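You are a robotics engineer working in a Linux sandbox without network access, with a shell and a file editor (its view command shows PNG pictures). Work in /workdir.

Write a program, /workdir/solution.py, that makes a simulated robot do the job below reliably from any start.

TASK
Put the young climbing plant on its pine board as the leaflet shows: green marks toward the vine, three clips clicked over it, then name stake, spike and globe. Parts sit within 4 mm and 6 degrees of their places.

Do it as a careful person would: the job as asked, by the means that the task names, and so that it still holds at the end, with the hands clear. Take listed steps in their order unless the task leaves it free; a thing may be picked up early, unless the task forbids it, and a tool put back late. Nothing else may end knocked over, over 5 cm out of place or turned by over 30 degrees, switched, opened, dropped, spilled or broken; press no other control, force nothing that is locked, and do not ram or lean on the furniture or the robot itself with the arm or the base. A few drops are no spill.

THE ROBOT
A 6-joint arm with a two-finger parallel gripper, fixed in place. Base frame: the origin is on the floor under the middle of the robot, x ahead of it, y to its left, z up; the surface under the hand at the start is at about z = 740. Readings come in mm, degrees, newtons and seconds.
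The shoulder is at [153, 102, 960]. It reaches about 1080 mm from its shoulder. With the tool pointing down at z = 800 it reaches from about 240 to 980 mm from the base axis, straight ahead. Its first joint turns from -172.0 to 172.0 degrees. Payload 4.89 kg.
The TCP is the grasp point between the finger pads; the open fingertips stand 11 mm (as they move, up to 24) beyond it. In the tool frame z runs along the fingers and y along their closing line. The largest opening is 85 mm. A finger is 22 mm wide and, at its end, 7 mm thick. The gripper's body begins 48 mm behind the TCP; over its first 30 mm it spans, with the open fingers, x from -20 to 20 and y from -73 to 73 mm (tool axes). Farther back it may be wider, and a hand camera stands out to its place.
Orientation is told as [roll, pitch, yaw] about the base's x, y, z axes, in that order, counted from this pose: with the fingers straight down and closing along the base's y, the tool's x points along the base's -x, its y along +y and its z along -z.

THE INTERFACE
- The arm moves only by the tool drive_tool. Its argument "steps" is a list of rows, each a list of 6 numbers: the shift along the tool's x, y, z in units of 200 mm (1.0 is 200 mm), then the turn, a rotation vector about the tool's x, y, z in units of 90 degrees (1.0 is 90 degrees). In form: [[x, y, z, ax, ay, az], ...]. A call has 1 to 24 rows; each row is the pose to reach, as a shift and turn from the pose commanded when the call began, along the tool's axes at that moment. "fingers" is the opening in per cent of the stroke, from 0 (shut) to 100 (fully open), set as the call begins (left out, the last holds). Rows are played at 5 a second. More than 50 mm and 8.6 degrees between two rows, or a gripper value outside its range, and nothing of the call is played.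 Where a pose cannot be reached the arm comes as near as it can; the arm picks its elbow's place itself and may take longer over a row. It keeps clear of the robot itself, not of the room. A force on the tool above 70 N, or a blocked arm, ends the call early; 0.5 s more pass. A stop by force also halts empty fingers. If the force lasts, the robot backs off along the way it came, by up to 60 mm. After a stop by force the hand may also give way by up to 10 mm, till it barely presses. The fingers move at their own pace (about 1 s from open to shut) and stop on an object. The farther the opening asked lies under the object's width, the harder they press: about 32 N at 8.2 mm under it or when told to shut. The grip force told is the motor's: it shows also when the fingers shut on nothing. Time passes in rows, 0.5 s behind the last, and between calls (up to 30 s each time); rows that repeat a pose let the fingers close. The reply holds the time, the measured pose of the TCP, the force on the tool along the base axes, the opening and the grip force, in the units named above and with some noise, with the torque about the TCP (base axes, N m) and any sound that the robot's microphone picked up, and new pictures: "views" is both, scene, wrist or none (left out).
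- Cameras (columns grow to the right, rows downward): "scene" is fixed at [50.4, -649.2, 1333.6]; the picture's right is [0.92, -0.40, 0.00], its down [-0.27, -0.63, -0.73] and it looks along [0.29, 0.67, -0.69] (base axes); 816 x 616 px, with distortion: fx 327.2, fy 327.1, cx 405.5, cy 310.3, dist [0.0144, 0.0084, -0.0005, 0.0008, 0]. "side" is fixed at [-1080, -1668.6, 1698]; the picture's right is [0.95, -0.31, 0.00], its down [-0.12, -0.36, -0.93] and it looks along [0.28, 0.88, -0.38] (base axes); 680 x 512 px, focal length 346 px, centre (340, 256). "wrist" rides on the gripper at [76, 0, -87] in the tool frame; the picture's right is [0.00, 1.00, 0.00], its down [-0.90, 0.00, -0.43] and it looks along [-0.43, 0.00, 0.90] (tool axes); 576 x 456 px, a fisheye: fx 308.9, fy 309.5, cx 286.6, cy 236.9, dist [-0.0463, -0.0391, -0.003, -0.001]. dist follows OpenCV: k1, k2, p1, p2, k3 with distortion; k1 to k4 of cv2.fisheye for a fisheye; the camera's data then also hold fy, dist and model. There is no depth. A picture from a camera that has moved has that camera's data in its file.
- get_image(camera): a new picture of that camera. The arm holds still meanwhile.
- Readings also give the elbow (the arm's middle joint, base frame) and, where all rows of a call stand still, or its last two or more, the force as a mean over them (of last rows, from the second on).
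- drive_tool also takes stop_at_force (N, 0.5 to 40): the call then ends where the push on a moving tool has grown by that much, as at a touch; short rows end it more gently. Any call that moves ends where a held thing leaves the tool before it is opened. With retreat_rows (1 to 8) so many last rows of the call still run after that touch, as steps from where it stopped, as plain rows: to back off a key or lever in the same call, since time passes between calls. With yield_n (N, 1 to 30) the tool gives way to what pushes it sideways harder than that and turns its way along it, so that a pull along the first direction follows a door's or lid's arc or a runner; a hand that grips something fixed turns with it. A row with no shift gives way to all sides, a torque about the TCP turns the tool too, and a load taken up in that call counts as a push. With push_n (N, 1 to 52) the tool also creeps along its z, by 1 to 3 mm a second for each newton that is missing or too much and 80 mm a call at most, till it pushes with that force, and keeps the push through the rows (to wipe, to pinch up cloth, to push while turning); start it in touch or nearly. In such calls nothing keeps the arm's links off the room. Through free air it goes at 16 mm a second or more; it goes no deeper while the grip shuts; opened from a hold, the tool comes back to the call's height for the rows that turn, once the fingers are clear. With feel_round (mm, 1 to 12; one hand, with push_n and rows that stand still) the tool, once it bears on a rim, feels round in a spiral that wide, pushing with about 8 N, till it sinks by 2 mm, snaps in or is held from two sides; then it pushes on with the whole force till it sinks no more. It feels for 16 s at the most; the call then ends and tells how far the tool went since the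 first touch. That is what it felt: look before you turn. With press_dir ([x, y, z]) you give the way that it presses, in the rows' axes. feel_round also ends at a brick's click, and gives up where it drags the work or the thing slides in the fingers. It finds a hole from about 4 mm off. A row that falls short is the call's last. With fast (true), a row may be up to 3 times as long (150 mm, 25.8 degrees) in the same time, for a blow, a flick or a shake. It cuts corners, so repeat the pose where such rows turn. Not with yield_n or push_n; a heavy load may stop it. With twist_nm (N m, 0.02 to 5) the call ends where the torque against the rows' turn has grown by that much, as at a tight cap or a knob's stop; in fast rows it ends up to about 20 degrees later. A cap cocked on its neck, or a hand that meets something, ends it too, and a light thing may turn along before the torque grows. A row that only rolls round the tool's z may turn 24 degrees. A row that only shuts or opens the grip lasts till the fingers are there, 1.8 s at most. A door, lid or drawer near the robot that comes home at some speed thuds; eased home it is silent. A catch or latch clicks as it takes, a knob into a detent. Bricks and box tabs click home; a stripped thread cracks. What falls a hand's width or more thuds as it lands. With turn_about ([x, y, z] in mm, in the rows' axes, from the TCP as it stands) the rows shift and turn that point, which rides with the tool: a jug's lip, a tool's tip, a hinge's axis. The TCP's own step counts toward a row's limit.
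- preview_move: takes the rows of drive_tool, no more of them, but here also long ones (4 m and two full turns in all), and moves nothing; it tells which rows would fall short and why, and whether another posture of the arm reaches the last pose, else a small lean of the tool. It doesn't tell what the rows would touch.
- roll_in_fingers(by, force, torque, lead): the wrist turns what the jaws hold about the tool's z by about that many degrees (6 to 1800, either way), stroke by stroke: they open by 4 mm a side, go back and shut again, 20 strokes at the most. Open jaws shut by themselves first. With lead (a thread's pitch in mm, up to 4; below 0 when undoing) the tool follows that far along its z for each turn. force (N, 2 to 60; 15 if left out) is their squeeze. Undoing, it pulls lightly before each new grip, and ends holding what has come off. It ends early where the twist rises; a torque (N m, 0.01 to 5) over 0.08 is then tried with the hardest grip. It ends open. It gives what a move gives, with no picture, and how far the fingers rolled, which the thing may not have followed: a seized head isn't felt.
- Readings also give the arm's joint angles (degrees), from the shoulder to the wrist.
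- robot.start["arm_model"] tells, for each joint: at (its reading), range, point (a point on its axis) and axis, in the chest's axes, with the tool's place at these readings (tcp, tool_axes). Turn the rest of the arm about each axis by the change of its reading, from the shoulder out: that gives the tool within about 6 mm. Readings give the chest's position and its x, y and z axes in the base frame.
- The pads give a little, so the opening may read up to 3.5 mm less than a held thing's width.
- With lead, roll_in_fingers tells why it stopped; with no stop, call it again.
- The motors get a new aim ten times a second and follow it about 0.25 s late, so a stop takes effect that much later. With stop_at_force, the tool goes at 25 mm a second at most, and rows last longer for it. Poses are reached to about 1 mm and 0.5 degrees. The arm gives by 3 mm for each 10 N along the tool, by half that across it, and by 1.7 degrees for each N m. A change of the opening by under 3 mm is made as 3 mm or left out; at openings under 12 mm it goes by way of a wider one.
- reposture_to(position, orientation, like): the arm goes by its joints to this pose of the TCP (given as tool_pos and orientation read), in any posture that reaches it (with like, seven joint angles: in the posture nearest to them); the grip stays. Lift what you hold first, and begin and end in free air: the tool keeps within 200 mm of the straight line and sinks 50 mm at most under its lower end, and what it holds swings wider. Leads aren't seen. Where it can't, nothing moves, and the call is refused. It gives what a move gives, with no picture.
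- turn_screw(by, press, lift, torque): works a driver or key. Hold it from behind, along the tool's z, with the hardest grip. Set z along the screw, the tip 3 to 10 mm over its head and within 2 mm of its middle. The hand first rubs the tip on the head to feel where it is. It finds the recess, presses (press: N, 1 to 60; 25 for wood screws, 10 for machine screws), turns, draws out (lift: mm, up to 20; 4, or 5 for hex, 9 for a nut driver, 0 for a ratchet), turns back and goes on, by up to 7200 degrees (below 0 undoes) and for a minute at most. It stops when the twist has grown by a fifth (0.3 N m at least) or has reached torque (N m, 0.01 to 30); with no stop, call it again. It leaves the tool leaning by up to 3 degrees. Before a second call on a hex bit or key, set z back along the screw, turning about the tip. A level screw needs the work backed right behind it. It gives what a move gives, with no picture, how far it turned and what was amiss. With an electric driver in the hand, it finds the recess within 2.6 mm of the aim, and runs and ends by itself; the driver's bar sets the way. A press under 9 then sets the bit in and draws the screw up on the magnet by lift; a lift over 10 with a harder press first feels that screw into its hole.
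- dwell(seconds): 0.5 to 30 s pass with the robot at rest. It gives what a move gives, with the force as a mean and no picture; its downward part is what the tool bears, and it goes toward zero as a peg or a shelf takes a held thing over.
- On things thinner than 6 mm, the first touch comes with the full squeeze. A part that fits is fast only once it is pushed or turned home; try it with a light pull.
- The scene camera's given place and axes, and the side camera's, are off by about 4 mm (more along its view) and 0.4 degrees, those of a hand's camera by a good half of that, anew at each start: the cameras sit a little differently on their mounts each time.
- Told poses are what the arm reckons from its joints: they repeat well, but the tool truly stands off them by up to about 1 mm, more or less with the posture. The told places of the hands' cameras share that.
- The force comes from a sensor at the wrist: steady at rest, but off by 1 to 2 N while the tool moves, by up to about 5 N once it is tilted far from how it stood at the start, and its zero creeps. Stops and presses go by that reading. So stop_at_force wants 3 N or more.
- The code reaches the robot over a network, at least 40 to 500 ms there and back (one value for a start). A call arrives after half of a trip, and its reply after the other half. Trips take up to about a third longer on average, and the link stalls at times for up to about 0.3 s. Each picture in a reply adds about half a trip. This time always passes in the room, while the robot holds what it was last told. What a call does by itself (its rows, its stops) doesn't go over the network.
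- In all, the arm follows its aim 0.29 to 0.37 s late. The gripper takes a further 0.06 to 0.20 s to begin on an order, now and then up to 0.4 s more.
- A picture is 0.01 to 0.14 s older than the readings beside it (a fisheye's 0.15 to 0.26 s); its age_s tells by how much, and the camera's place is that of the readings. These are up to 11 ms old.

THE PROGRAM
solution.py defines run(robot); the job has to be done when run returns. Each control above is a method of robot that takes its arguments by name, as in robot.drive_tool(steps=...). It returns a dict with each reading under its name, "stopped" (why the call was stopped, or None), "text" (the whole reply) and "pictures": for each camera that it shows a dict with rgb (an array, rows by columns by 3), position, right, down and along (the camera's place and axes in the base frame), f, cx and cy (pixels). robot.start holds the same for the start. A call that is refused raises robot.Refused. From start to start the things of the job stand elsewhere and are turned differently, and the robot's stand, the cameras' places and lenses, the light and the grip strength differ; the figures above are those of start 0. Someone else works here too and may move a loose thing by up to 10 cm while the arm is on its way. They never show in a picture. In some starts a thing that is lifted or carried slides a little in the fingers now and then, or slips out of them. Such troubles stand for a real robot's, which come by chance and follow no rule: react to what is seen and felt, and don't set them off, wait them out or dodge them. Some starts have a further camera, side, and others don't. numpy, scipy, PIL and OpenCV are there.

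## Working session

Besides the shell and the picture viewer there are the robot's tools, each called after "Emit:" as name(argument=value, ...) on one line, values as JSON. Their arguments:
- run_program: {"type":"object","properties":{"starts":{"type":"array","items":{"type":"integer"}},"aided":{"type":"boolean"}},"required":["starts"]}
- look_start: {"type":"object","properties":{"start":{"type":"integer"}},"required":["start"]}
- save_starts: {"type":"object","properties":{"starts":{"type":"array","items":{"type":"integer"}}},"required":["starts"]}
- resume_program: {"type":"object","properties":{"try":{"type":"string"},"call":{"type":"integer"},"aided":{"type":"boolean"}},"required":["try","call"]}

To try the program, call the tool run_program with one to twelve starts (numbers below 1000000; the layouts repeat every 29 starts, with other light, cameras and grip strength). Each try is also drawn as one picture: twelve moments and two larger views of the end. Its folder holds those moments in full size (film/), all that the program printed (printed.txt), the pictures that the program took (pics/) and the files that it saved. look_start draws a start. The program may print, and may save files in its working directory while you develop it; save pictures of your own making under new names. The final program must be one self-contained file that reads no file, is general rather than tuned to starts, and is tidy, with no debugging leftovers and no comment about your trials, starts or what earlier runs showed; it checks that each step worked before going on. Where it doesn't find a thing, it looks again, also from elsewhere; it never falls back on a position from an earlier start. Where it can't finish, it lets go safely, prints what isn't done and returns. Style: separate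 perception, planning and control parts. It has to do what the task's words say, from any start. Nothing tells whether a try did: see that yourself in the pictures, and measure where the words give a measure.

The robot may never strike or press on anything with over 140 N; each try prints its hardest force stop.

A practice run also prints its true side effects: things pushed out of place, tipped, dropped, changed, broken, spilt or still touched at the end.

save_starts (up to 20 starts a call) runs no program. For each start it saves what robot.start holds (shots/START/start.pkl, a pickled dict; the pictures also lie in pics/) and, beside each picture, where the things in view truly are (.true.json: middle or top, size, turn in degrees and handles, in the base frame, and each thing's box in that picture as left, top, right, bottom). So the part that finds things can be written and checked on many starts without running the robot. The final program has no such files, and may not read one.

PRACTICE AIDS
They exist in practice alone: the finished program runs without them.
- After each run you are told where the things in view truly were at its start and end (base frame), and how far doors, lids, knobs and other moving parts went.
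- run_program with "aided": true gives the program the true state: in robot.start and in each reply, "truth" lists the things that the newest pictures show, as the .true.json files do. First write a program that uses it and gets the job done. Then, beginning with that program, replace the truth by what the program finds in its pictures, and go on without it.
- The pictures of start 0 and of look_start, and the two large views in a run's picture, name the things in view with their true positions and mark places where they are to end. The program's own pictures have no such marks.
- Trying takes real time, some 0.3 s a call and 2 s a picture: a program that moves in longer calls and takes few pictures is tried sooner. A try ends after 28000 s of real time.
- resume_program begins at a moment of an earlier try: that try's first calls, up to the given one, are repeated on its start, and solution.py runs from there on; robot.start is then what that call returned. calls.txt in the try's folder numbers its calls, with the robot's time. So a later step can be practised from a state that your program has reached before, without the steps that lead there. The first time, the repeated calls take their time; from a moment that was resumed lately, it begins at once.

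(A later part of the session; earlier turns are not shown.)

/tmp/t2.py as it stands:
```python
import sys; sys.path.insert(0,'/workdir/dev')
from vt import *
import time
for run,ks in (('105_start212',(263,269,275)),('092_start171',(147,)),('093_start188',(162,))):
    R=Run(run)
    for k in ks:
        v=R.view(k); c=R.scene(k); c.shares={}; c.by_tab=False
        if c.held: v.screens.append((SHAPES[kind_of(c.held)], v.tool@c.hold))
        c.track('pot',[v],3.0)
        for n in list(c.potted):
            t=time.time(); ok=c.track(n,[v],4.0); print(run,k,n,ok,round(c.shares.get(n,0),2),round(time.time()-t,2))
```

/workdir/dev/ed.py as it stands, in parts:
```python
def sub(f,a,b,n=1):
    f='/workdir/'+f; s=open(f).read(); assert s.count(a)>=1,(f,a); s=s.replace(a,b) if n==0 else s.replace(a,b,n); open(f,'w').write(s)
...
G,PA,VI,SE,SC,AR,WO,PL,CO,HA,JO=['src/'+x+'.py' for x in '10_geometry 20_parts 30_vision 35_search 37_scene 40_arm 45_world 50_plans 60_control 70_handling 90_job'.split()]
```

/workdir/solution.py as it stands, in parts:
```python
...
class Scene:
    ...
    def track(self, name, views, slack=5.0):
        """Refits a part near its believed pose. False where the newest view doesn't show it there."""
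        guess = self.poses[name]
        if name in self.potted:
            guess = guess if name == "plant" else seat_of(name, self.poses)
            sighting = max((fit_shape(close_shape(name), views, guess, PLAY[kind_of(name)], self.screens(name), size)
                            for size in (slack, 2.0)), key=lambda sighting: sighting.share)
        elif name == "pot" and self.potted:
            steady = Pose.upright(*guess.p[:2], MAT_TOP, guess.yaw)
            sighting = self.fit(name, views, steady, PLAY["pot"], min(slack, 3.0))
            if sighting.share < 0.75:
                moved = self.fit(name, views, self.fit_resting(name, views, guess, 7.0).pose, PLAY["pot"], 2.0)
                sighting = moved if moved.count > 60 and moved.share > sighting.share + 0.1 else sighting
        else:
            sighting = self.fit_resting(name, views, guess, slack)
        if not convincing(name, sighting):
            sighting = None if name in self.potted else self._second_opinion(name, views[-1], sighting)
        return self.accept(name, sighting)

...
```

View /workdir/v/a.png

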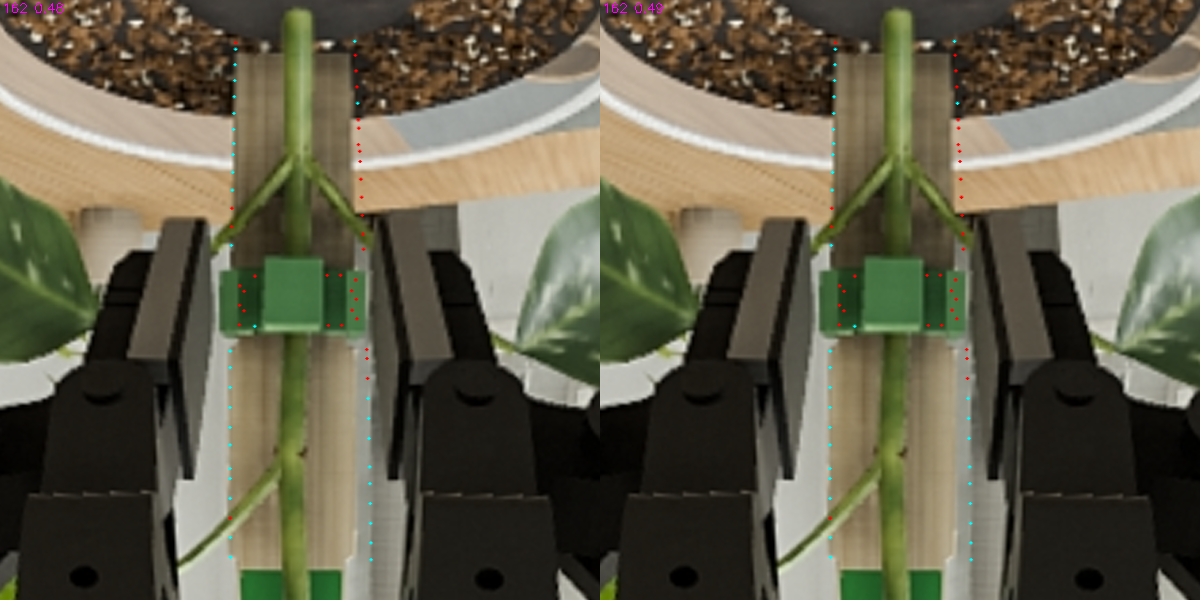

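```bash
cd /workdir/dev && cat > /tmp/e.py <<'EOF'
from ed import *
sub(SC, 'for size in (slack, 2.0)), key', 'for size in (slack, 2.0, 1.0)), key')
EOF
PYTHONPATH=. python3 /tmp/e.py && cd .. && bash dev/mk.sh && awk 'length>126' solution.py; python3 -c "import solution" && python3 /tmp/t2.py; cat src/10_geometry.py | sed -n 1,60p; cat src/60_control.py
```

```text
105_start212 263 board True 0.79 0.23
105_start212 263 plant True 0.63 0.32
105_start212 263 clip 1 True 0.91 0.21
105_start212 263 clip 2 True 0.87 0.19
105_start212 269 board True 0.73 0.21
105_start212 269 plant True 0.6 0.28
105_start212 269 clip 1 True 0.87 0.2
105_start212 269 clip 2 True 0.8 0.2
105_start212 275 board True 0.81 0.25
105_start212 275 plant True 0.68 0.33
105_start212 275 clip 1 True 0.9 0.22
105_start212 275 clip 2 True 0.82 0.21
092_start171 147 board True 0.73 0.23
092_start171 147 plant True 0.65 0.3
092_start171 147 clip 1 True 0.92 0.18
093_start188 162 board True 0.81 0.22
093_start188 162 plant True 0.73 0.28
093_start188 162 clip 1 True 0.98 0.17
import copy
import functools
import itertools
import math

import cv2
import numpy as np
from scipy import ndimage
from scipy.spatial import ConvexHull, cKDTree
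from scipy.spatial.transform import Rotation

# ======================================================================================
# Geometry (millimetres and degrees throughout)
# ======================================================================================

X, Y, Z = np.eye(3)
TOOL_DOWN = np.diag([-1.0, 1.0, -1.0])


def unit(v):
    v = np.asarray(v, float)
    return v / np.linalg.norm(v, axis=-1, keepdims=True)


def wrap(angle):
    return (angle + 180.0) % 360.0 - 180.0


def heading(yaw):
    return np.array([math.cos(math.radians(yaw)), math.sin(math.radians(yaw)), 0.0])


def bearing(v):
    return math.degrees(math.atan2(v[1], v[0]))


def flat(v):
    return float(math.hypot(v[0], v[1]))


def rot_x(angle):
    c, s = math.cos(math.radians(angle)), math.sin(math.radians(angle))
    return np.array([[1, 0, 0], [0, c, -s], [0, s, c]])


def rot_y(angle):
    c, s = math.cos(math.radians(angle)), math.sin(math.radians(angle))
    return np.array([[c, 0, s], [0, 1, 0], [-s, 0, c]])


def rot_z(angle):
    c, s = math.cos(math.radians(angle)), math.sin(math.radians(angle))
    return np.array([[c, -s, 0], [s, c, 0], [0, 0, 1]])


def rot_vec(vector):
    return cv2.Rodrigues(np.radians(np.asarray(vector, float)))[0]


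def vec_of(rotation):


# ======================================================================================
# Control: moving the arm and the fingers
# ======================================================================================

class Trouble(Exception):
    """A step did not work out."""


class Dropped(Trouble):
    """What the fingers held has left them."""


class Moved(Trouble):
    """The pot is no longer where it was."""


class Arm:
    """Drives the robot by poses in the base frame and keeps its latest readings."""

    def __init__(self, robot):
        self.robot = robot
        self.reply = robot.start
        self.aim = self.pose
        self.trail = []
        self.sounds = []
        self.empty_under = None

    @property
    def pose(self):
        turn = Rotation.from_euler("xyz", self.reply["orientation"], degrees=True).as_matrix()
        return Pose(self.reply["tool_pos"], turn @ TOOL_DOWN)

    @property
    def opening(self):
        return float(self.reply["grip_width"])

    def _note(self, reply):
        self.reply = {**self.reply, **reply}
        self.sounds += [line[6:].strip() for line in reply["text"].splitlines() if line.startswith("heard:")]

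    def has_heard(self, word, since):
        return any(word in sound for sound in self.sounds[since:])

    def _check_grip(self):
        if self.empty_under is not None and self.opening < self.empty_under:
            self.empty_under = None
            raise Dropped("it slipped out of the fingers")

    def picture(self, camera="wrist"):
        self._note(self.robot.get_image(camera=camera))
        self._check_grip()
        return self.reply["pictures"][camera]

    def play(self, poses, step=49.0, **options):
        """Plays poses as rows of at most `step`. False where the call was stopped or fell short."""
        poses = [row for a, b in zip([self.aim] + poses, poses) for row in a.steps_to(b, step)]
        for first in range(0, len(poses), 24):
            part = [self.aim] + poses[first:first + 24]
            rows = [np.r_[self.aim.local(pose.p) / 200, vec_of(self.aim.R.T @ pose.R) / 90].tolist() for pose in part[1:]]
            try:
                self._note(self.robot.drive_tool(steps=rows, **options))
            except self.robot.Refused as refusal:
                raise Trouble(f"a move was refused: {refusal}") from refusal
            gaps = np.array([self.pose.gap_to(pose) for pose in part])
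            arrived = not self.reply["stopped"] and np.all(gaps[-1] < (8, 4))
            self.aim = part[-1] if arrived else self.pose
            self.trail += part[:np.argmin(gaps @ (1, 3))]
            self._check_grip()
            if not arrived:
                return False
        return True

    def line(self, goal, step=20.0, **options):
        """A straight move in rows of at most `step`."""
        return self.play([goal, goal], step, **options)

    def settle(self, goal, step=15.0):
        """A straight move through free air that ends with the readings on the goal."""
        for _ in range(3):
            if not self.line(goal, step):
                raise Trouble("the arm was held up")
            self.aim = self.pose
            shift, turn = self.aim.gap_to(goal)
            if shift < 0.35 and turn < 0.2:
                break

    def retrace(self, is_clear):
        """Goes back the way it came, leaving out its loops, up to the first pose that is clear."""
        way, trail = [self.aim], self.trail[-300:]
        while trail and len(way) < 40 and not is_clear(way[-1]):
            earliest = next((k for k, pose in enumerate(trail) if max(pose.gap_to(way[-1])) < 0.6), len(trail))
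            trail = trail[:max(earliest, 1)]
            way.append(trail.pop())
        self.play(way[1:], 12)
        self.trail = trail

    def grip(self, opening):
        self.play([self.aim] * 4, fingers=float(np.clip(opening / 0.85, 0, 100)))
        return self.opening

    def watch_grip(self, asked, narrowest):
        """From now on, fingers that close under the load's narrowest width, or as far as was asked of them, have lost it."""
        self.empty_under = max(min(self.opening - 3, narrowest), asked + 0.8)

    def release(self, opening):
        self.empty_under = None
        self.grip(opening)
```

```bash
cd /workdir && grep -n "print(\|open(\|pickle\|truth\|imwrite\|np.save" solution.py; python3 -m pyflakes solution.py 2>&1 | head
```

```text
2677:            print(f"The {name} may sit crooked.")
2757:                print(f"{label}: {trouble}")
2821:                print(f"Standing clear: {trouble}")
2829:        print("Not done:", ", ".join(name for name in PARTS[1:] if name not in job.done))
python3.13: No module named pyflakes
```

Emit:
run_program(starts=[1015,1016,1017,1018,1019,1020,1021,1022,1023,1024,1025,1026])

```text
start 1015: the program ran to its end; ended at 822 s after 377 calls; force stops 0; side effects: none; picture: runs/106_start1015/film.png
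truly, at the start (base frame, mm): filled nursery pot middle [581.0, -280.0, 811.0], turned -91.0 degrees; notched pine board middle [431.0, -66.0, 767.0], turned -1.0 degrees; young climbing plant middle [580.0, -30.0, 918.0], turned -91.0 degrees; white name stake middle [435.0, -627.0, 797.0], turned -91.0 degrees; clay watering spike middle [668.0, -480.0, 788.0], turned 149.0 degrees; blue watering globe middle [529.0, -553.0, 797.0], turned -31.0 degrees; green vine clip middle [478.0, -397.0, 756.0], turned -158.0 degrees; green vine clip middle [482.0, -483.0, 756.0], turned -44.0 degrees; green vine clip middle [366.0, -449.0, 754.0], turned -92.0 degrees; staking kit board middle [536.0, -279.0, 761.0], turned -91.0 degrees
truly, at the end (base frame, mm): filled nursery pot middle [583.0, -280.0, 811.0], turned -31.0 degrees; notched pine board middle [599.0, -255.0, 979.0], turned -31.0 degrees; young climbing plant middle [578.0, -287.0, 980.0], turned -30.0 degrees; white name stake middle [526.0, -284.0, 868.0], turned -31.0 degrees; clay watering spike middle [609.0, -327.0, 843.0], turned -141.0 degrees; blue watering globe middle [609.0, -327.0, 892.0], turned 68.0 degrees; green vine clip middle [592.0, -265.0, 924.0], turned -31.0 degrees; green vine clip middle [592.0, -266.0, 994.0], turned -31.0 degrees; green vine clip middle [592.0, -266.0, 1064.0], turned -31.0 degrees
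truly, parts that move: mailer right front ear turns from 90 (shut) to 0 (open) degrees: -0 at the start, -0 to -0 on the way, -0 at the end; mailer front wall turns from 90 (shut) to 0 (open) degrees: 0 at the start, 0 to 0 on the way, 0 at the end; mailer right outer wall turns from 90 (shut) to 0 (open) degrees: -0 at the start, -0 to -0 on the way, -0 at the end; mailer right inner wall turns from 90 (shut) to 0 (open) degrees: 0 at the start, 0 to 0 on the way, 0 at the end; mailer left front ear turns from 90 (shut) to 0 (open) degrees: -0 at the start, -0 to -0 on the way, -0 at the end; mailer left inner wall turns from 90 (shut) to 0 (open) degrees: 0 at the start, 0 to 0 on the way, 0 at the end; mailer left outer wall turns from 90 (shut) to 0 (open) degrees: -0 at the start, -0 to -0 on the way, -0 at the end

start 1016: the program ran to its end; ended at 665 s after 351 calls; force stops 0; side effects: none; picture: runs/106_start1016/film.png
truly, at the start (base frame, mm): filled nursery pot middle [784.0, 34.0, 811.0], turned 38.0 degrees; notched pine board middle [480.0, 125.0, 767.0], turned 44.0 degrees; young climbing plant middle [559.0, 256.0, 918.0], turned -46.0 degrees; white name stake middle [883.0, -265.0, 797.0], turned -46.0 degrees; clay watering spike middle [833.0, -85.0, 788.0], turned -22.0 degrees; blue watering globe middle [978.0, -77.0, 797.0], turned -19.0 degrees; green vine clip middle [619.0, -83.0, 756.0], turned -108.0 degrees; green vine clip middle [889.0, -312.0, 756.0], turned 103.0 degrees; green vine clip middle [879.0, -123.0, 756.0], turned -48.0 degrees; staking kit board middle [705.0, 50.0, 761.0], turned -46.0 degrees
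truly, at the end (base frame, mm): filled nursery pot middle [784.0, 38.0, 811.0], turned 11.0 degrees; notched pine board middle [778.0, 67.0, 979.0], turned 11.0 degrees; young climbing plant middle [787.0, 31.0, 980.0], turned 12.0 degrees; white name stake middle [745.0, -4.0, 868.0], turned 11.0 degrees; clay watering spike middle [836.0, 21.0, 843.0], turned 8.0 degrees; blue watering globe middle [836.0, 22.0, 892.0], turned 47.0 degrees; green vine clip middle [781.0, 54.0, 924.0], turned 11.0 degrees; green vine clip middle [781.0, 54.0, 1064.0], turned 11.0 degrees; green vine clip middle [781.0, 54.0, 994.0], turned 11.0 degrees

start 1017: the program ran to its end; ended at 1041 s after 432 calls; force stops 0; side effects: none; picture: runs/106_start1017/film.png
truly, at the start (base frame, mm): filled nursery pot middle [774.0, -78.0, 811.0], turned -164.0 degrees; notched pine board middle [433.0, 13.0, 767.0], turned 45.0 degrees; young climbing plant middle [510.0, 146.0, 918.0], turned -45.0 degrees; white name stake middle [838.0, -373.0, 797.0], turned -45.0 degrees; clay watering spike middle [585.0, -175.0, 788.0], turned 84.0 degrees; blue watering globe middle [896.0, -190.0, 797.0], turned 61.0 degrees; green vine clip middle [790.0, -277.0, 756.0], turned 67.0 degrees; green vine clip middle [814.0, -414.0, 756.0], turned 107.0 degrees; green vine clip middle [734.0, -355.0, 756.0], turned 28.0 degrees
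truly, at the end (base frame, mm): filled nursery pot middle [774.0, -79.0, 811.0], turned -1.0 degrees; notched pine board middle [774.0, -50.0, 979.0], turned -1.0 degrees; young climbing plant middle [775.0, -88.0, 980.0], turned 0.0 degrees; white name stake middle [728.0, -112.0, 868.0], turned -1.0 degrees; clay watering spike middle [821.0, -107.0, 843.0], turned -136.0 degrees; blue watering globe middle [822.0, -107.0, 892.0], turned 100.0 degrees; green vine clip middle [774.0, -62.0, 924.0], turned -1.0 degrees; green vine clip middle [774.0, -62.0, 1064.0], turned -1.0 degrees; green vine clip middle [774.0, -62.0, 994.0], turned -1.0 degrees
truly, parts that move: mailer right front ear turns from 90 (shut) to 0 (open) degrees: -0 at the start, -0 to -0 on the way, -0 at the end; mailer right inner wall turns from 90 (shut) to 0 (open) degrees: 0 at the start, 0 to 0 on the way, 0 at the end; mailer left front ear turns from 90 (shut) to 0 (open) degrees: -0 at the start, -0 to -0 on the way, -0 at the end; mailer front wall turns from 90 (shut) to 0 (open) degrees: 0 at the start, 0 to 0 on the way, 0 at the end; mailer left inner wall turns from 90 (shut) to 0 (open) degrees: 0 at the start, 0 to 0 on the way, 0 at the end; mailer left outer wall turns from 90 (shut) to 0 (open) degrees: -0 at the start, -0 to -0 on the way, -0 at the end; mailer right outer wall turns from 90 (shut) to 0 (open) degrees: -0 at the start, -0 to -0 on the way, -0 at the end
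board: it slipped out of the fingers

start 1018: the program ran to its end; ended at 813 s after 374 calls; force stops 0; side effects: none; picture: runs/106_start1018/film.png
truly, at the start (base frame, mm): filled nursery pot middle [750.0, -71.0, 811.0], turned -47.0 degrees; notched pine board middle [494.0, -23.0, 767.0], turned 43.0 degrees; young climbing plant middle [575.0, 107.0, 918.0], turned -47.0 degrees; white name stake middle [889.0, -421.0, 797.0], turned -47.0 degrees; clay watering spike middle [724.0, -247.0, 788.0], turned -77.0 degrees; blue watering globe middle [1012.0, -259.0, 797.0], turned -60.0 degrees; green vine clip middle [834.0, -290.0, 756.0], turned 177.0 degrees; green vine clip middle [826.0, -434.0, 756.0], turned 152.0 degrees; green vine clip middle [857.0, -125.0, 756.0], turned 171.0 degrees
truly, at the end (base frame, mm): filled nursery pot middle [752.0, -69.0, 811.0], turned 0.0 degrees; notched pine board middle [751.0, -40.0, 979.0], turned 0.0 degrees; young climbing plant middle [752.0, -78.0, 980.0], turned 1.0 degrees; white name stake middle [704.0, -102.0, 868.0], turned 0.0 degrees; clay watering spike middle [799.0, -97.0, 843.0], turned 29.0 degrees; blue watering globe middle [799.0, -97.0, 892.0], turned 10.0 degrees; green vine clip middle [751.0, -53.0, 994.0], turned 0.0 degrees; green vine clip middle [751.0, -53.0, 1064.0], turned 0.0 degrees; green vine clip middle [751.0, -53.0, 924.0], turned 0.0 degrees
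truly, parts that move: mailer right front ear turns from 90 (shut) to 0 (open) degrees: -0 at the start, -0 to -0 on the way, -0 at the end; mailer front wall turns from 90 (shut) to 0 (open) degrees: 0 at the start, 0 to 0 on the way, 0 at the end; mailer left front ear turns from 90 (shut) to 0 (open) degrees: -0 at the start, -0 to -0 on the way, -0 at the end

start 1019: the program ran to its end; ended at 838 s after 434 calls; force stops 0; side effects: none; picture: runs/106_start1019/film.png
truly, at the start (base frame, mm): filled nursery pot middle [750.0, 17.0, 811.0], turned 151.0 degrees; notched pine board middle [469.0, 30.0, 767.0], turned 47.0 degrees; young climbing plant middle [540.0, 166.0, 918.0], turned -43.0 degrees; white name stake middle [893.0, -336.0, 797.0], turned -43.0 degrees; clay watering spike middle [558.0, -117.0, 788.0], turned 123.0 degrees; blue watering globe middle [977.0, -239.0, 797.0], turned 144.0 degrees; green vine clip middle [954.0, -84.0, 756.0], turned -118.0 degrees; green vine clip middle [802.0, -313.0, 756.0], turned 47.0 degrees; green vine clip middle [847.0, -379.0, 756.0], turned 159.0 degrees; staking kit board middle [698.0, -32.0, 761.0], turned -43.0 degrees
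truly, at the end (base frame, mm): filled nursery pot middle [749.0, 18.0, 811.0], turned 15.0 degrees; notched pine board middle [742.0, 47.0, 979.0], turned 16.0 degrees; young climbing plant middle [751.0, 10.0, 980.0], turned 16.0 degrees; white name stake middle [713.0, -27.0, 868.0], turned 15.0 degrees; clay watering spike middle [803.0, 4.0, 843.0], turned -79.0 degrees; blue watering globe middle [802.0, 5.0, 892.0], turned -116.0 degrees; green vine clip middle [745.0, 34.0, 994.0], turned 16.0 degrees; green vine clip middle [745.0, 34.0, 1064.0], turned 16.0 degrees; green vine clip middle [745.0, 34.0, 924.0], turned 16.0 degrees
clearing: it slipped out of the fingers
clip 3: it slipped out of the fingers

start 1020: the program ran to its end; ended at 731 s after 380 calls; force stops 0; side effects: none; picture: runs/106_start1020/film.png
truly, at the start (base frame, mm): filled nursery pot middle [697.0, -25.0, 811.0], turned -45.0 degrees; notched pine board middle [438.0, 14.0, 767.0], turned 45.0 degrees; young climbing plant middle [515.0, 147.0, 918.0], turned -45.0 degrees; white name stake middle [847.0, -369.0, 797.0], turned -45.0 degrees; clay watering spike middle [799.0, -98.0, 788.0], turned 156.0 degrees; blue watering globe middle [977.0, -310.0, 797.0], turned 99.0 degrees; green vine clip middle [698.0, -287.0, 756.0], turned -72.0 degrees; green vine clip middle [532.0, 8.0, 756.0], turned -76.0 degrees; green vine clip middle [724.0, -360.0, 752.0], turned 45.0 degrees; staking kit board middle [665.0, -57.0, 761.0], turned -45.0 degrees
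truly, at the end (base frame, mm): filled nursery pot middle [697.0, -24.0, 811.0], turned 8.0 degrees; notched pine board middle [692.0, 5.0, 979.0], turned 8.0 degrees; young climbing plant middle [699.0, -32.0, 980.0], turned 8.0 degrees; white name stake middle [655.0, -64.0, 868.0], turned 8.0 degrees; clay watering spike middle [748.0, -46.0, 843.0], turned 149.0 degrees; blue watering globe middle [748.0, -46.0, 892.0], turned -169.0 degrees; green vine clip middle [694.0, -8.0, 924.0], turned 8.0 degrees; green vine clip middle [694.0, -8.0, 994.0], turned 8.0 degrees; green vine clip middle [694.0, -8.0, 1064.0], turned 8.0 degrees
truly, parts that move: mailer left front ear turns from 90 (shut) to 0 (open) degrees: -0 at the start, -0 to -0 on the way, -0 at the end; mailer front wall turns from 90 (shut) to 0 (open) degrees: 0 at the start, 0 to 0 on the way, 0 at the end; mailer right front ear turns from 90 (shut) to 0 (open) degrees: -0 at the start, -0 to -0 on the way, -0 at the end
spike: it slipped out of the fingers

start 1021: the program ran to its end; ended at 708 s after 375 calls; force stops 0; side effects: none; picture: runs/106_start1021/film.png
truly, at the start (base frame, mm): filled nursery pot middle [764.0, 0.0, 811.0], turned -60.0 degrees; notched pine board middle [489.0, 28.0, 767.0], turned 45.0 degrees; young climbing plant middle [566.0, 160.0, 918.0], turned -45.0 degrees; white name stake middle [896.0, -358.0, 797.0], turned -45.0 degrees; clay watering spike middle [831.0, -245.0, 788.0], turned -160.0 degrees; blue watering globe middle [991.0, -139.0, 797.0], turned -108.0 degrees; green vine clip middle [531.0, 92.0, 756.0], turned 109.0 degrees; green vine clip middle [786.0, -165.0, 756.0], turned 110.0 degrees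; green vine clip middle [889.0, -62.0, 756.0], turned -165.0 degrees
truly, at the end (base frame, mm): filled nursery pot middle [764.0, 2.0, 811.0], turned 6.0 degrees; notched pine board middle [762.0, 31.0, 979.0], turned 6.0 degrees; young climbing plant middle [765.0, -6.0, 980.0], turned 6.0 degrees; white name stake middle [721.0, -36.0, 868.0], turned 6.0 degrees; clay watering spike middle [814.0, -20.0, 843.0], turned -56.0 degrees; blue watering globe middle [814.0, -19.0, 892.0], turned -63.0 degrees; green vine clip middle [763.0, 19.0, 1064.0], turned 6.0 degrees; green vine clip middle [763.0, 19.0, 994.0], turned 6.0 degrees; green vine clip middle [763.0, 19.0, 924.0], turned 6.0 degrees
truly, parts that move: mailer right front ear turns from 90 (shut) to 0 (open) degrees: -0 at the start, -0 to -0 on the way, -0 at the end; mailer front wall turns from 90 (shut) to 0 (open) degrees: 0 at the start, 0 to 0 on the way, 0 at the end; mailer left front ear turns from 90 (shut) to 0 (open) degrees: -0 at the start, -0 to -0 on the way, -0 at the end

start 1022: the program ran to its end; ended at 790 s after 361 calls; force stops 0; side effects: none; picture: runs/106_start1022/film.png
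truly, at the start (base frame, mm): filled nursery pot middle [740.0, -162.0, 811.0], turned -19.0 degrees; notched pine board middle [578.0, 91.0, 767.0], turned 0.0 degrees; young climbing plant middle [727.0, 130.0, 918.0], turned -90.0 degrees; white name stake middle [593.0, -470.0, 797.0], turned -90.0 degrees; clay watering spike middle [579.0, -165.0, 788.0], turned 159.0 degrees; blue watering globe middle [688.0, -514.0, 797.0], turned 46.0 degrees; green vine clip middle [599.0, -530.0, 756.0], turned 22.0 degrees; green vine clip middle [621.0, -386.0, 756.0], turned -77.0 degrees; green vine clip middle [579.0, -336.0, 756.0], turned -170.0 degrees
truly, at the end (base frame, mm): filled nursery pot middle [741.0, -160.0, 811.0], turned -18.0 degrees; notched pine board middle [751.0, -132.0, 979.0], turned -18.0 degrees; young climbing plant middle [739.0, -167.0, 980.0], turned -17.0 degrees; white name stake middle [686.0, -177.0, 868.0], turned -18.0 degrees; clay watering spike middle [778.0, -200.0, 843.0], turned -94.0 degrees; blue watering globe middle [778.0, -199.0, 892.0], turned 143.0 degrees; green vine clip middle [747.0, -144.0, 1064.0], turned -18.0 degrees; green vine clip middle [747.0, -144.0, 994.0], turned -18.0 degrees; green vine clip middle [747.0, -144.0, 924.0], turned -18.0 degrees
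truly, parts that move: mailer right front ear turns from 90 (shut) to 0 (open) degrees: -0 at the start, -0 to -0 on the way, -0 at the end; mailer front wall turns from 90 (shut) to 0 (open) degrees: 0 at the start, 0 to 0 on the way, 0 at the end; mailer right inner wall turns from 90 (shut) to 0 (open) degrees: 0 at the start, 0 to 0 on the way, 0 at the end; mailer right outer wall turns from 90 (shut) to 0 (open) degrees: -0 at the start, -0 to -0 on the way, -0 at the end; mailer left front ear turns from 90 (shut) to 0 (open) degrees: -0 at the start, -0 to -0 on the way, -0 at the end; mailer left outer wall turns from 90 (shut) to 0 (open) degrees: -0 at the start, -0 to -0 on the way, -0 at the end

start 1023: the program ran to its end; ended at 2045 s after 1145 calls; force stops 0; side effects: none; picture: runs/106_start1023/film.png
truly, at the start (base frame, mm): filled nursery pot middle [743.0, -45.0, 811.0], turned 160.0 degrees; notched pine board middle [453.0, -15.0, 767.0], turned 47.0 degrees; young climbing plant middle [526.0, 120.0, 918.0], turned -43.0 degrees; white name stake middle [873.0, -387.0, 797.0], turned -43.0 degrees; clay watering spike middle [794.0, -213.0, 788.0], turned -76.0 degrees; blue watering globe middle [1008.0, -301.0, 797.0], turned -63.0 degrees; green vine clip middle [474.0, -91.0, 756.0], turned 98.0 degrees; green vine clip middle [800.0, -298.0, 756.0], turned 79.0 degrees; green vine clip middle [871.0, -120.0, 756.0], turned 96.0 degrees; staking kit board middle [682.0, -79.0, 761.0], turned -43.0 degrees
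truly, at the end (base frame, mm): filled nursery pot middle [741.0, -42.0, 811.0], turned 15.0 degrees; notched pine board middle [734.0, -14.0, 979.0], turned 15.0 degrees; young climbing plant middle [742.0, -50.0, 980.0], turned 16.0 degrees; white name stake middle [871.0, -388.0, 797.0], turned -43.0 degrees; clay watering spike middle [847.0, -182.0, 788.0], turned 53.0 degrees; blue watering globe middle [1007.0, -301.0, 797.0], turned -63.0 degrees; green vine clip middle [474.0, -91.0, 756.0], turned 98.0 degrees; green vine clip middle [737.0, -27.0, 924.0], turned 15.0 degrees; green vine clip middle [815.0, -147.0, 756.0], turned 95.0 degrees
clip 2: could not pick up the clip 2
clip 2: could not pick up the clip 2
clip 2: the clip 2 cannot be grasped where it is
clip 2: could not pick up the clip 2
clip 2: could not pick up the clip 2
Not done: clip 2, clip 3, stake, spike, globe

start 1024: the program ran to its end; ended at 742 s after 377 calls; force stops 0; side effects: none; picture: runs/106_start1024/film.png
truly, at the start (base frame, mm): filled nursery pot middle [754.0, 244.0, 811.0], turned 166.0 degrees; notched pine board middle [581.0, 494.0, 767.0], turned 0.0 degrees; young climbing plant middle [729.0, 535.0, 918.0], turned -90.0 degrees; white name stake middle [603.0, -66.0, 797.0], turned -90.0 degrees; clay watering spike middle [537.0, 235.0, 788.0], turned 13.0 degrees; blue watering globe middle [730.0, -80.0, 797.0], turned 98.0 degrees; green vine clip middle [624.0, 425.0, 756.0], turned -48.0 degrees; green vine clip middle [534.0, 362.0, 756.0], turned 156.0 degrees; green vine clip middle [579.0, -136.0, 756.0], turned -165.0 degrees; staking kit board middle [693.0, 284.0, 761.0], turned -90.0 degrees
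truly, at the end (base frame, mm): filled nursery pot middle [720.0, 236.0, 811.0], turned 33.0 degrees; notched pine board middle [704.0, 261.0, 979.0], turned 33.0 degrees; young climbing plant middle [724.0, 230.0, 980.0], turned 35.0 degrees; white name stake middle [699.0, 183.0, 868.0], turned 33.0 degrees; clay watering spike middle [774.0, 239.0, 843.0], turned 142.0 degrees; blue watering globe middle [775.0, 240.0, 892.0], turned -129.0 degrees; green vine clip middle [711.0, 250.0, 924.0], turned 33.0 degrees; green vine clip middle [711.0, 250.0, 994.0], turned 33.0 degrees; green vine clip middle [711.0, 250.0, 1064.0], turned 33.0 degrees

start 1025: the program ran to its end; ended at 787 s after 394 calls; force stops 0; side effects: none; picture: runs/106_start1025/film.png
truly, at the start (base frame, mm): filled nursery pot middle [704.0, -36.0, 811.0], turned -43.0 degrees; notched pine board middle [445.0, -4.0, 767.0], turned 47.0 degrees; young climbing plant middle [517.0, 131.0, 918.0], turned -43.0 degrees; white name stake middle [864.0, -375.0, 797.0], turned -43.0 degrees; clay watering spike middle [938.0, -128.0, 788.0], turned 87.0 degrees; blue watering globe middle [984.0, -197.0, 797.0], turned -164.0 degrees; green vine clip middle [812.0, -226.0, 756.0], turned 56.0 degrees; green vine clip middle [786.0, -163.0, 756.0], turned -81.0 degrees; green vine clip middle [779.0, -399.0, 754.0], turned 106.0 degrees
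truly, at the end (base frame, mm): filled nursery pot middle [705.0, -36.0, 811.0], turned 8.0 degrees; notched pine board middle [701.0, -6.0, 979.0], turned 8.0 degrees; young climbing plant middle [706.0, -44.0, 980.0], turned 9.0 degrees; white name stake middle [662.0, -75.0, 868.0], turned 8.0 degrees; clay watering spike middle [756.0, -56.0, 843.0], turned 149.0 degrees; blue watering globe middle [756.0, -56.0, 892.0], turned -102.0 degrees; green vine clip middle [703.0, -19.0, 994.0], turned 8.0 degrees; green vine clip middle [703.0, -19.0, 924.0], turned 8.0 degrees; green vine clip middle [703.0, -19.0, 1064.0], turned 8.0 degrees

start 1026: the program ran to its end; ended at 706 s after 375 calls; force stops 0; side effects: none; picture: runs/106_start1026/film.png
truly, at the start (base frame, mm): filled nursery pot middle [798.0, -22.0, 811.0], turned 10.0 degrees; notched pine board middle [503.0, 8.0, 767.0], turned 46.0 degrees; young climbing plant middle [578.0, 142.0, 918.0], turned -44.0 degrees; white name stake middle [917.0, -370.0, 797.0], turned -44.0 degrees; clay watering spike middle [915.0, -223.0, 788.0], turned 64.0 degrees; blue watering globe middle [954.0, -334.0, 797.0], turned 133.0 degrees; green vine clip middle [842.0, -376.0, 756.0], turned 63.0 degrees; green vine clip middle [699.0, -231.0, 756.0], turned -71.0 degrees; green vine clip middle [886.0, -298.0, 756.0], turned -25.0 degrees
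truly, at the end (base frame, mm): filled nursery pot middle [796.0, -19.0, 811.0], turned 6.0 degrees; notched pine board middle [794.0, 11.0, 979.0], turned 6.0 degrees; young climbing plant middle [796.0, -27.0, 980.0], turned 7.0 degrees; white name stake middle [753.0, -57.0, 868.0], turned 6.0 degrees; clay watering spike middle [847.0, -41.0, 843.0], turned 172.0 degrees; blue watering globe middle [847.0, -41.0, 892.0], turned -121.0 degrees; green vine clip middle [795.0, -2.0, 994.0], turned 6.0 degrees; green vine clip middle [795.0, -2.0, 924.0], turned 6.0 degrees; green vine clip middle [795.0, -2.0, 1064.0], turned 6.0 degrees
```

View /workdir/runs/106_start1023/film.png

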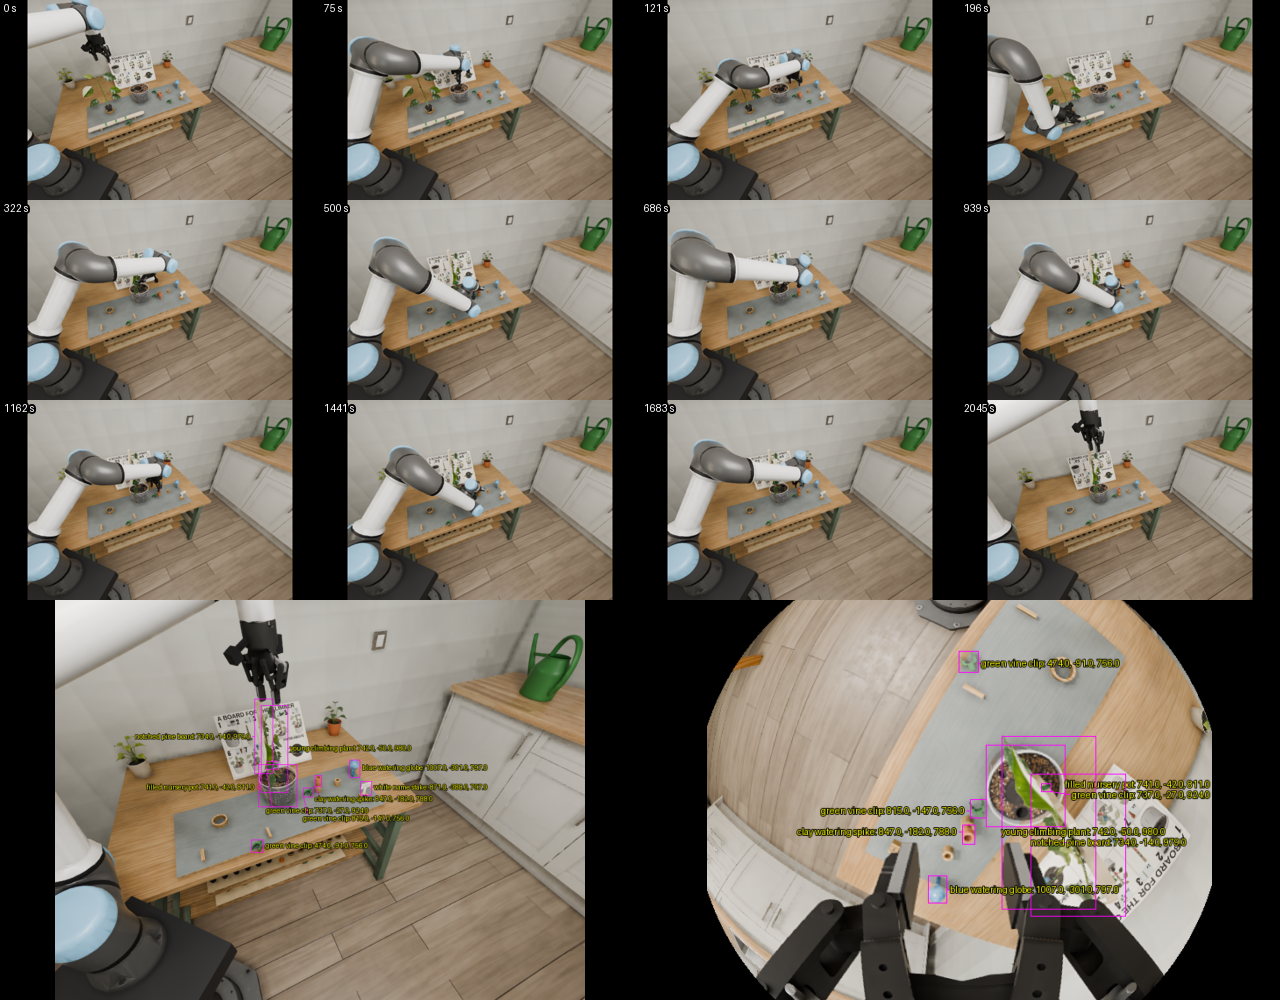

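```bash
cd /workdir && cp solution.py v/solution_106.py && ls runs/106_start1023 | head; ls runs/106_start1023/pics | wc -l; sed -n 1,5p runs/106_start1023/calls.txt | cut -c1-250; sed -n 150,330p runs/106_start1023/calls.txt | cut -c1-130
```

```text
calls.txt
film
film.png
pics
printed.txt
solution.py
538
1 4.6 s drive_tool
2 6.1 s drive_tool
3 6.2 s get_image
4 17.2 s drive_tool
5 17.3 s get_image
150 323.4 s drive_tool
151 324.7 s drive_tool
152 324.8 s get_image
153 327.0 s drive_tool
154 328.7 s drive_tool
155 328.8 s get_image
156 337.1 s drive_tool
157 340.1 s drive_tool
158 340.2 s get_image
159 342.7 s drive_tool
160 343.8 s drive_tool
161 344.9 s drive_tool
162 347.0 s drive_tool
163 348.8 s drive_tool
164 355.1 s drive_tool
165 361.4 s drive_tool
166 363.9 s drive_tool
167 366.2 s drive_tool
168 373.4 s drive_tool
169 375.6 s drive_tool
170 375.7 s get_image
171 380.0 s drive_tool
172 380.1 s get_image
173 382.5 s drive_tool
174 385.5 s drive_tool
175 385.6 s get_image
176 387.2 s drive_tool
177 388.3 s drive_tool
178 389.3 s drive_tool
179 391.2 s drive_tool
180 393.1 s drive_tool
181 395.6 s drive_tool
182 395.9 s get_image
183 397.4 s drive_tool
184 397.5 s get_image
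185 398.9 s drive_tool
186 400.0 s drive_tool
187 401.1 s drive_tool
188 401.1 s get_image
189 402.3 s drive_tool
190 403.4 s drive_tool
191 404.5 s drive_tool
192 406.6 s drive_tool
193 409.1 s drive_tool
194 410.8 s drive_tool
195 412.9 s drive_tool
196 418.5 s drive_tool
197 419.6 s drive_tool
198 419.6 s get_image
199 424.2 s drive_tool
200 424.2 s get_image
201 426.8 s drive_tool
202 429.9 s drive_tool
203 429.9 s get_image
204 431.6 s drive_tool
205 432.7 s drive_tool
206 433.8 s drive_tool
207 435.7 s drive_tool
208 437.5 s drive_tool
209 440.0 s drive_tool
210 440.1 s get_image
211 441.6 s drive_tool
212 441.6 s get_image
213 443.1 s drive_tool
214 444.1 s drive_tool
215 445.2 s drive_tool
216 445.3 s get_image
217 446.7 s drive_tool
218 447.8 s drive_tool
219 448.8 s drive_tool
220 450.9 s drive_tool
221 453.3 s drive_tool
222 455.2 s drive_tool
223 457.3 s drive_tool
224 463.1 s drive_tool
225 463.9 s drive_tool
226 464.0 s get_image
227 468.0 s drive_tool
228 468.1 s get_image
229 470.6 s drive_tool
230 473.1 s drive_tool
231 473.1 s get_image
232 474.8 s drive_tool
233 475.8 s drive_tool
234 476.9 s drive_tool
235 478.8 s drive_tool
236 480.9 s drive_tool
237 483.4 s drive_tool
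238 483.4 s get_image
239 484.9 s drive_tool
240 484.9 s get_image
241 486.4 s drive_tool
242 487.4 s drive_tool
243 488.5 s drive_tool
244 488.5 s get_image
245 489.8 s drive_tool
246 490.8 s drive_tool
247 491.9 s drive_tool
248 494.0 s drive_tool
249 496.4 s drive_tool
250 498.3 s drive_tool
251 500.4 s drive_tool
252 506.0 s drive_tool
253 506.9 s drive_tool
254 506.9 s get_image
255 511.6 s drive_tool
256 511.7 s get_image
257 514.3 s drive_tool
258 516.6 s drive_tool
259 516.7 s get_image
260 518.3 s drive_tool
261 519.4 s drive_tool
262 520.4 s drive_tool
263 522.3 s drive_tool
264 524.2 s drive_tool
265 526.6 s drive_tool
266 526.7 s get_image
267 528.2 s drive_tool
268 528.3 s get_image
269 529.7 s drive_tool
270 530.8 s drive_tool
271 532.0 s drive_tool
272 532.1 s get_image
273 533.3 s drive_tool
274 534.4 s drive_tool
275 535.4 s drive_tool
276 537.5 s drive_tool
277 539.8 s drive_tool
278 541.6 s drive_tool
279 543.7 s drive_tool
280 549.3 s drive_tool
281 549.4 s get_image
282 554.1 s drive_tool
283 554.2 s get_image
284 556.5 s drive_tool
285 559.0 s drive_tool
286 559.1 s get_image
287 560.7 s drive_tool
288 561.7 s drive_tool
289 562.8 s drive_tool
290 564.7 s drive_tool
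291 566.6 s drive_tool
292 569.1 s drive_tool
293 569.1 s get_image
294 570.6 s drive_tool
295 570.7 s get_image
296 572.1 s drive_tool
297 573.2 s drive_tool
298 574.3 s drive_tool
299 574.4 s get_image
300 575.6 s drive_tool
301 576.6 s drive_tool
302 577.7 s drive_tool
303 579.8 s drive_tool
304 582.2 s drive_tool
305 584.1 s drive_tool
306 586.1 s drive_tool
307 591.8 s drive_tool
308 592.6 s drive_tool
309 592.7 s get_image
310 597.7 s drive_tool
311 597.8 s get_image
312 600.1 s drive_tool
313 602.9 s drive_tool
314 602.9 s get_image
315 604.5 s drive_tool
316 605.6 s drive_tool
317 606.7 s drive_tool
318 608.6 s drive_tool
319 610.6 s drive_tool
320 613.1 s drive_tool
321 613.2 s get_image
322 614.7 s drive_tool
323 614.8 s get_image
324 616.2 s drive_tool
325 617.3 s drive_tool
326 618.4 s drive_tool
327 618.5 s get_image
328 619.8 s drive_tool
329 620.9 s drive_tool
330 622.0 s drive_tool
```

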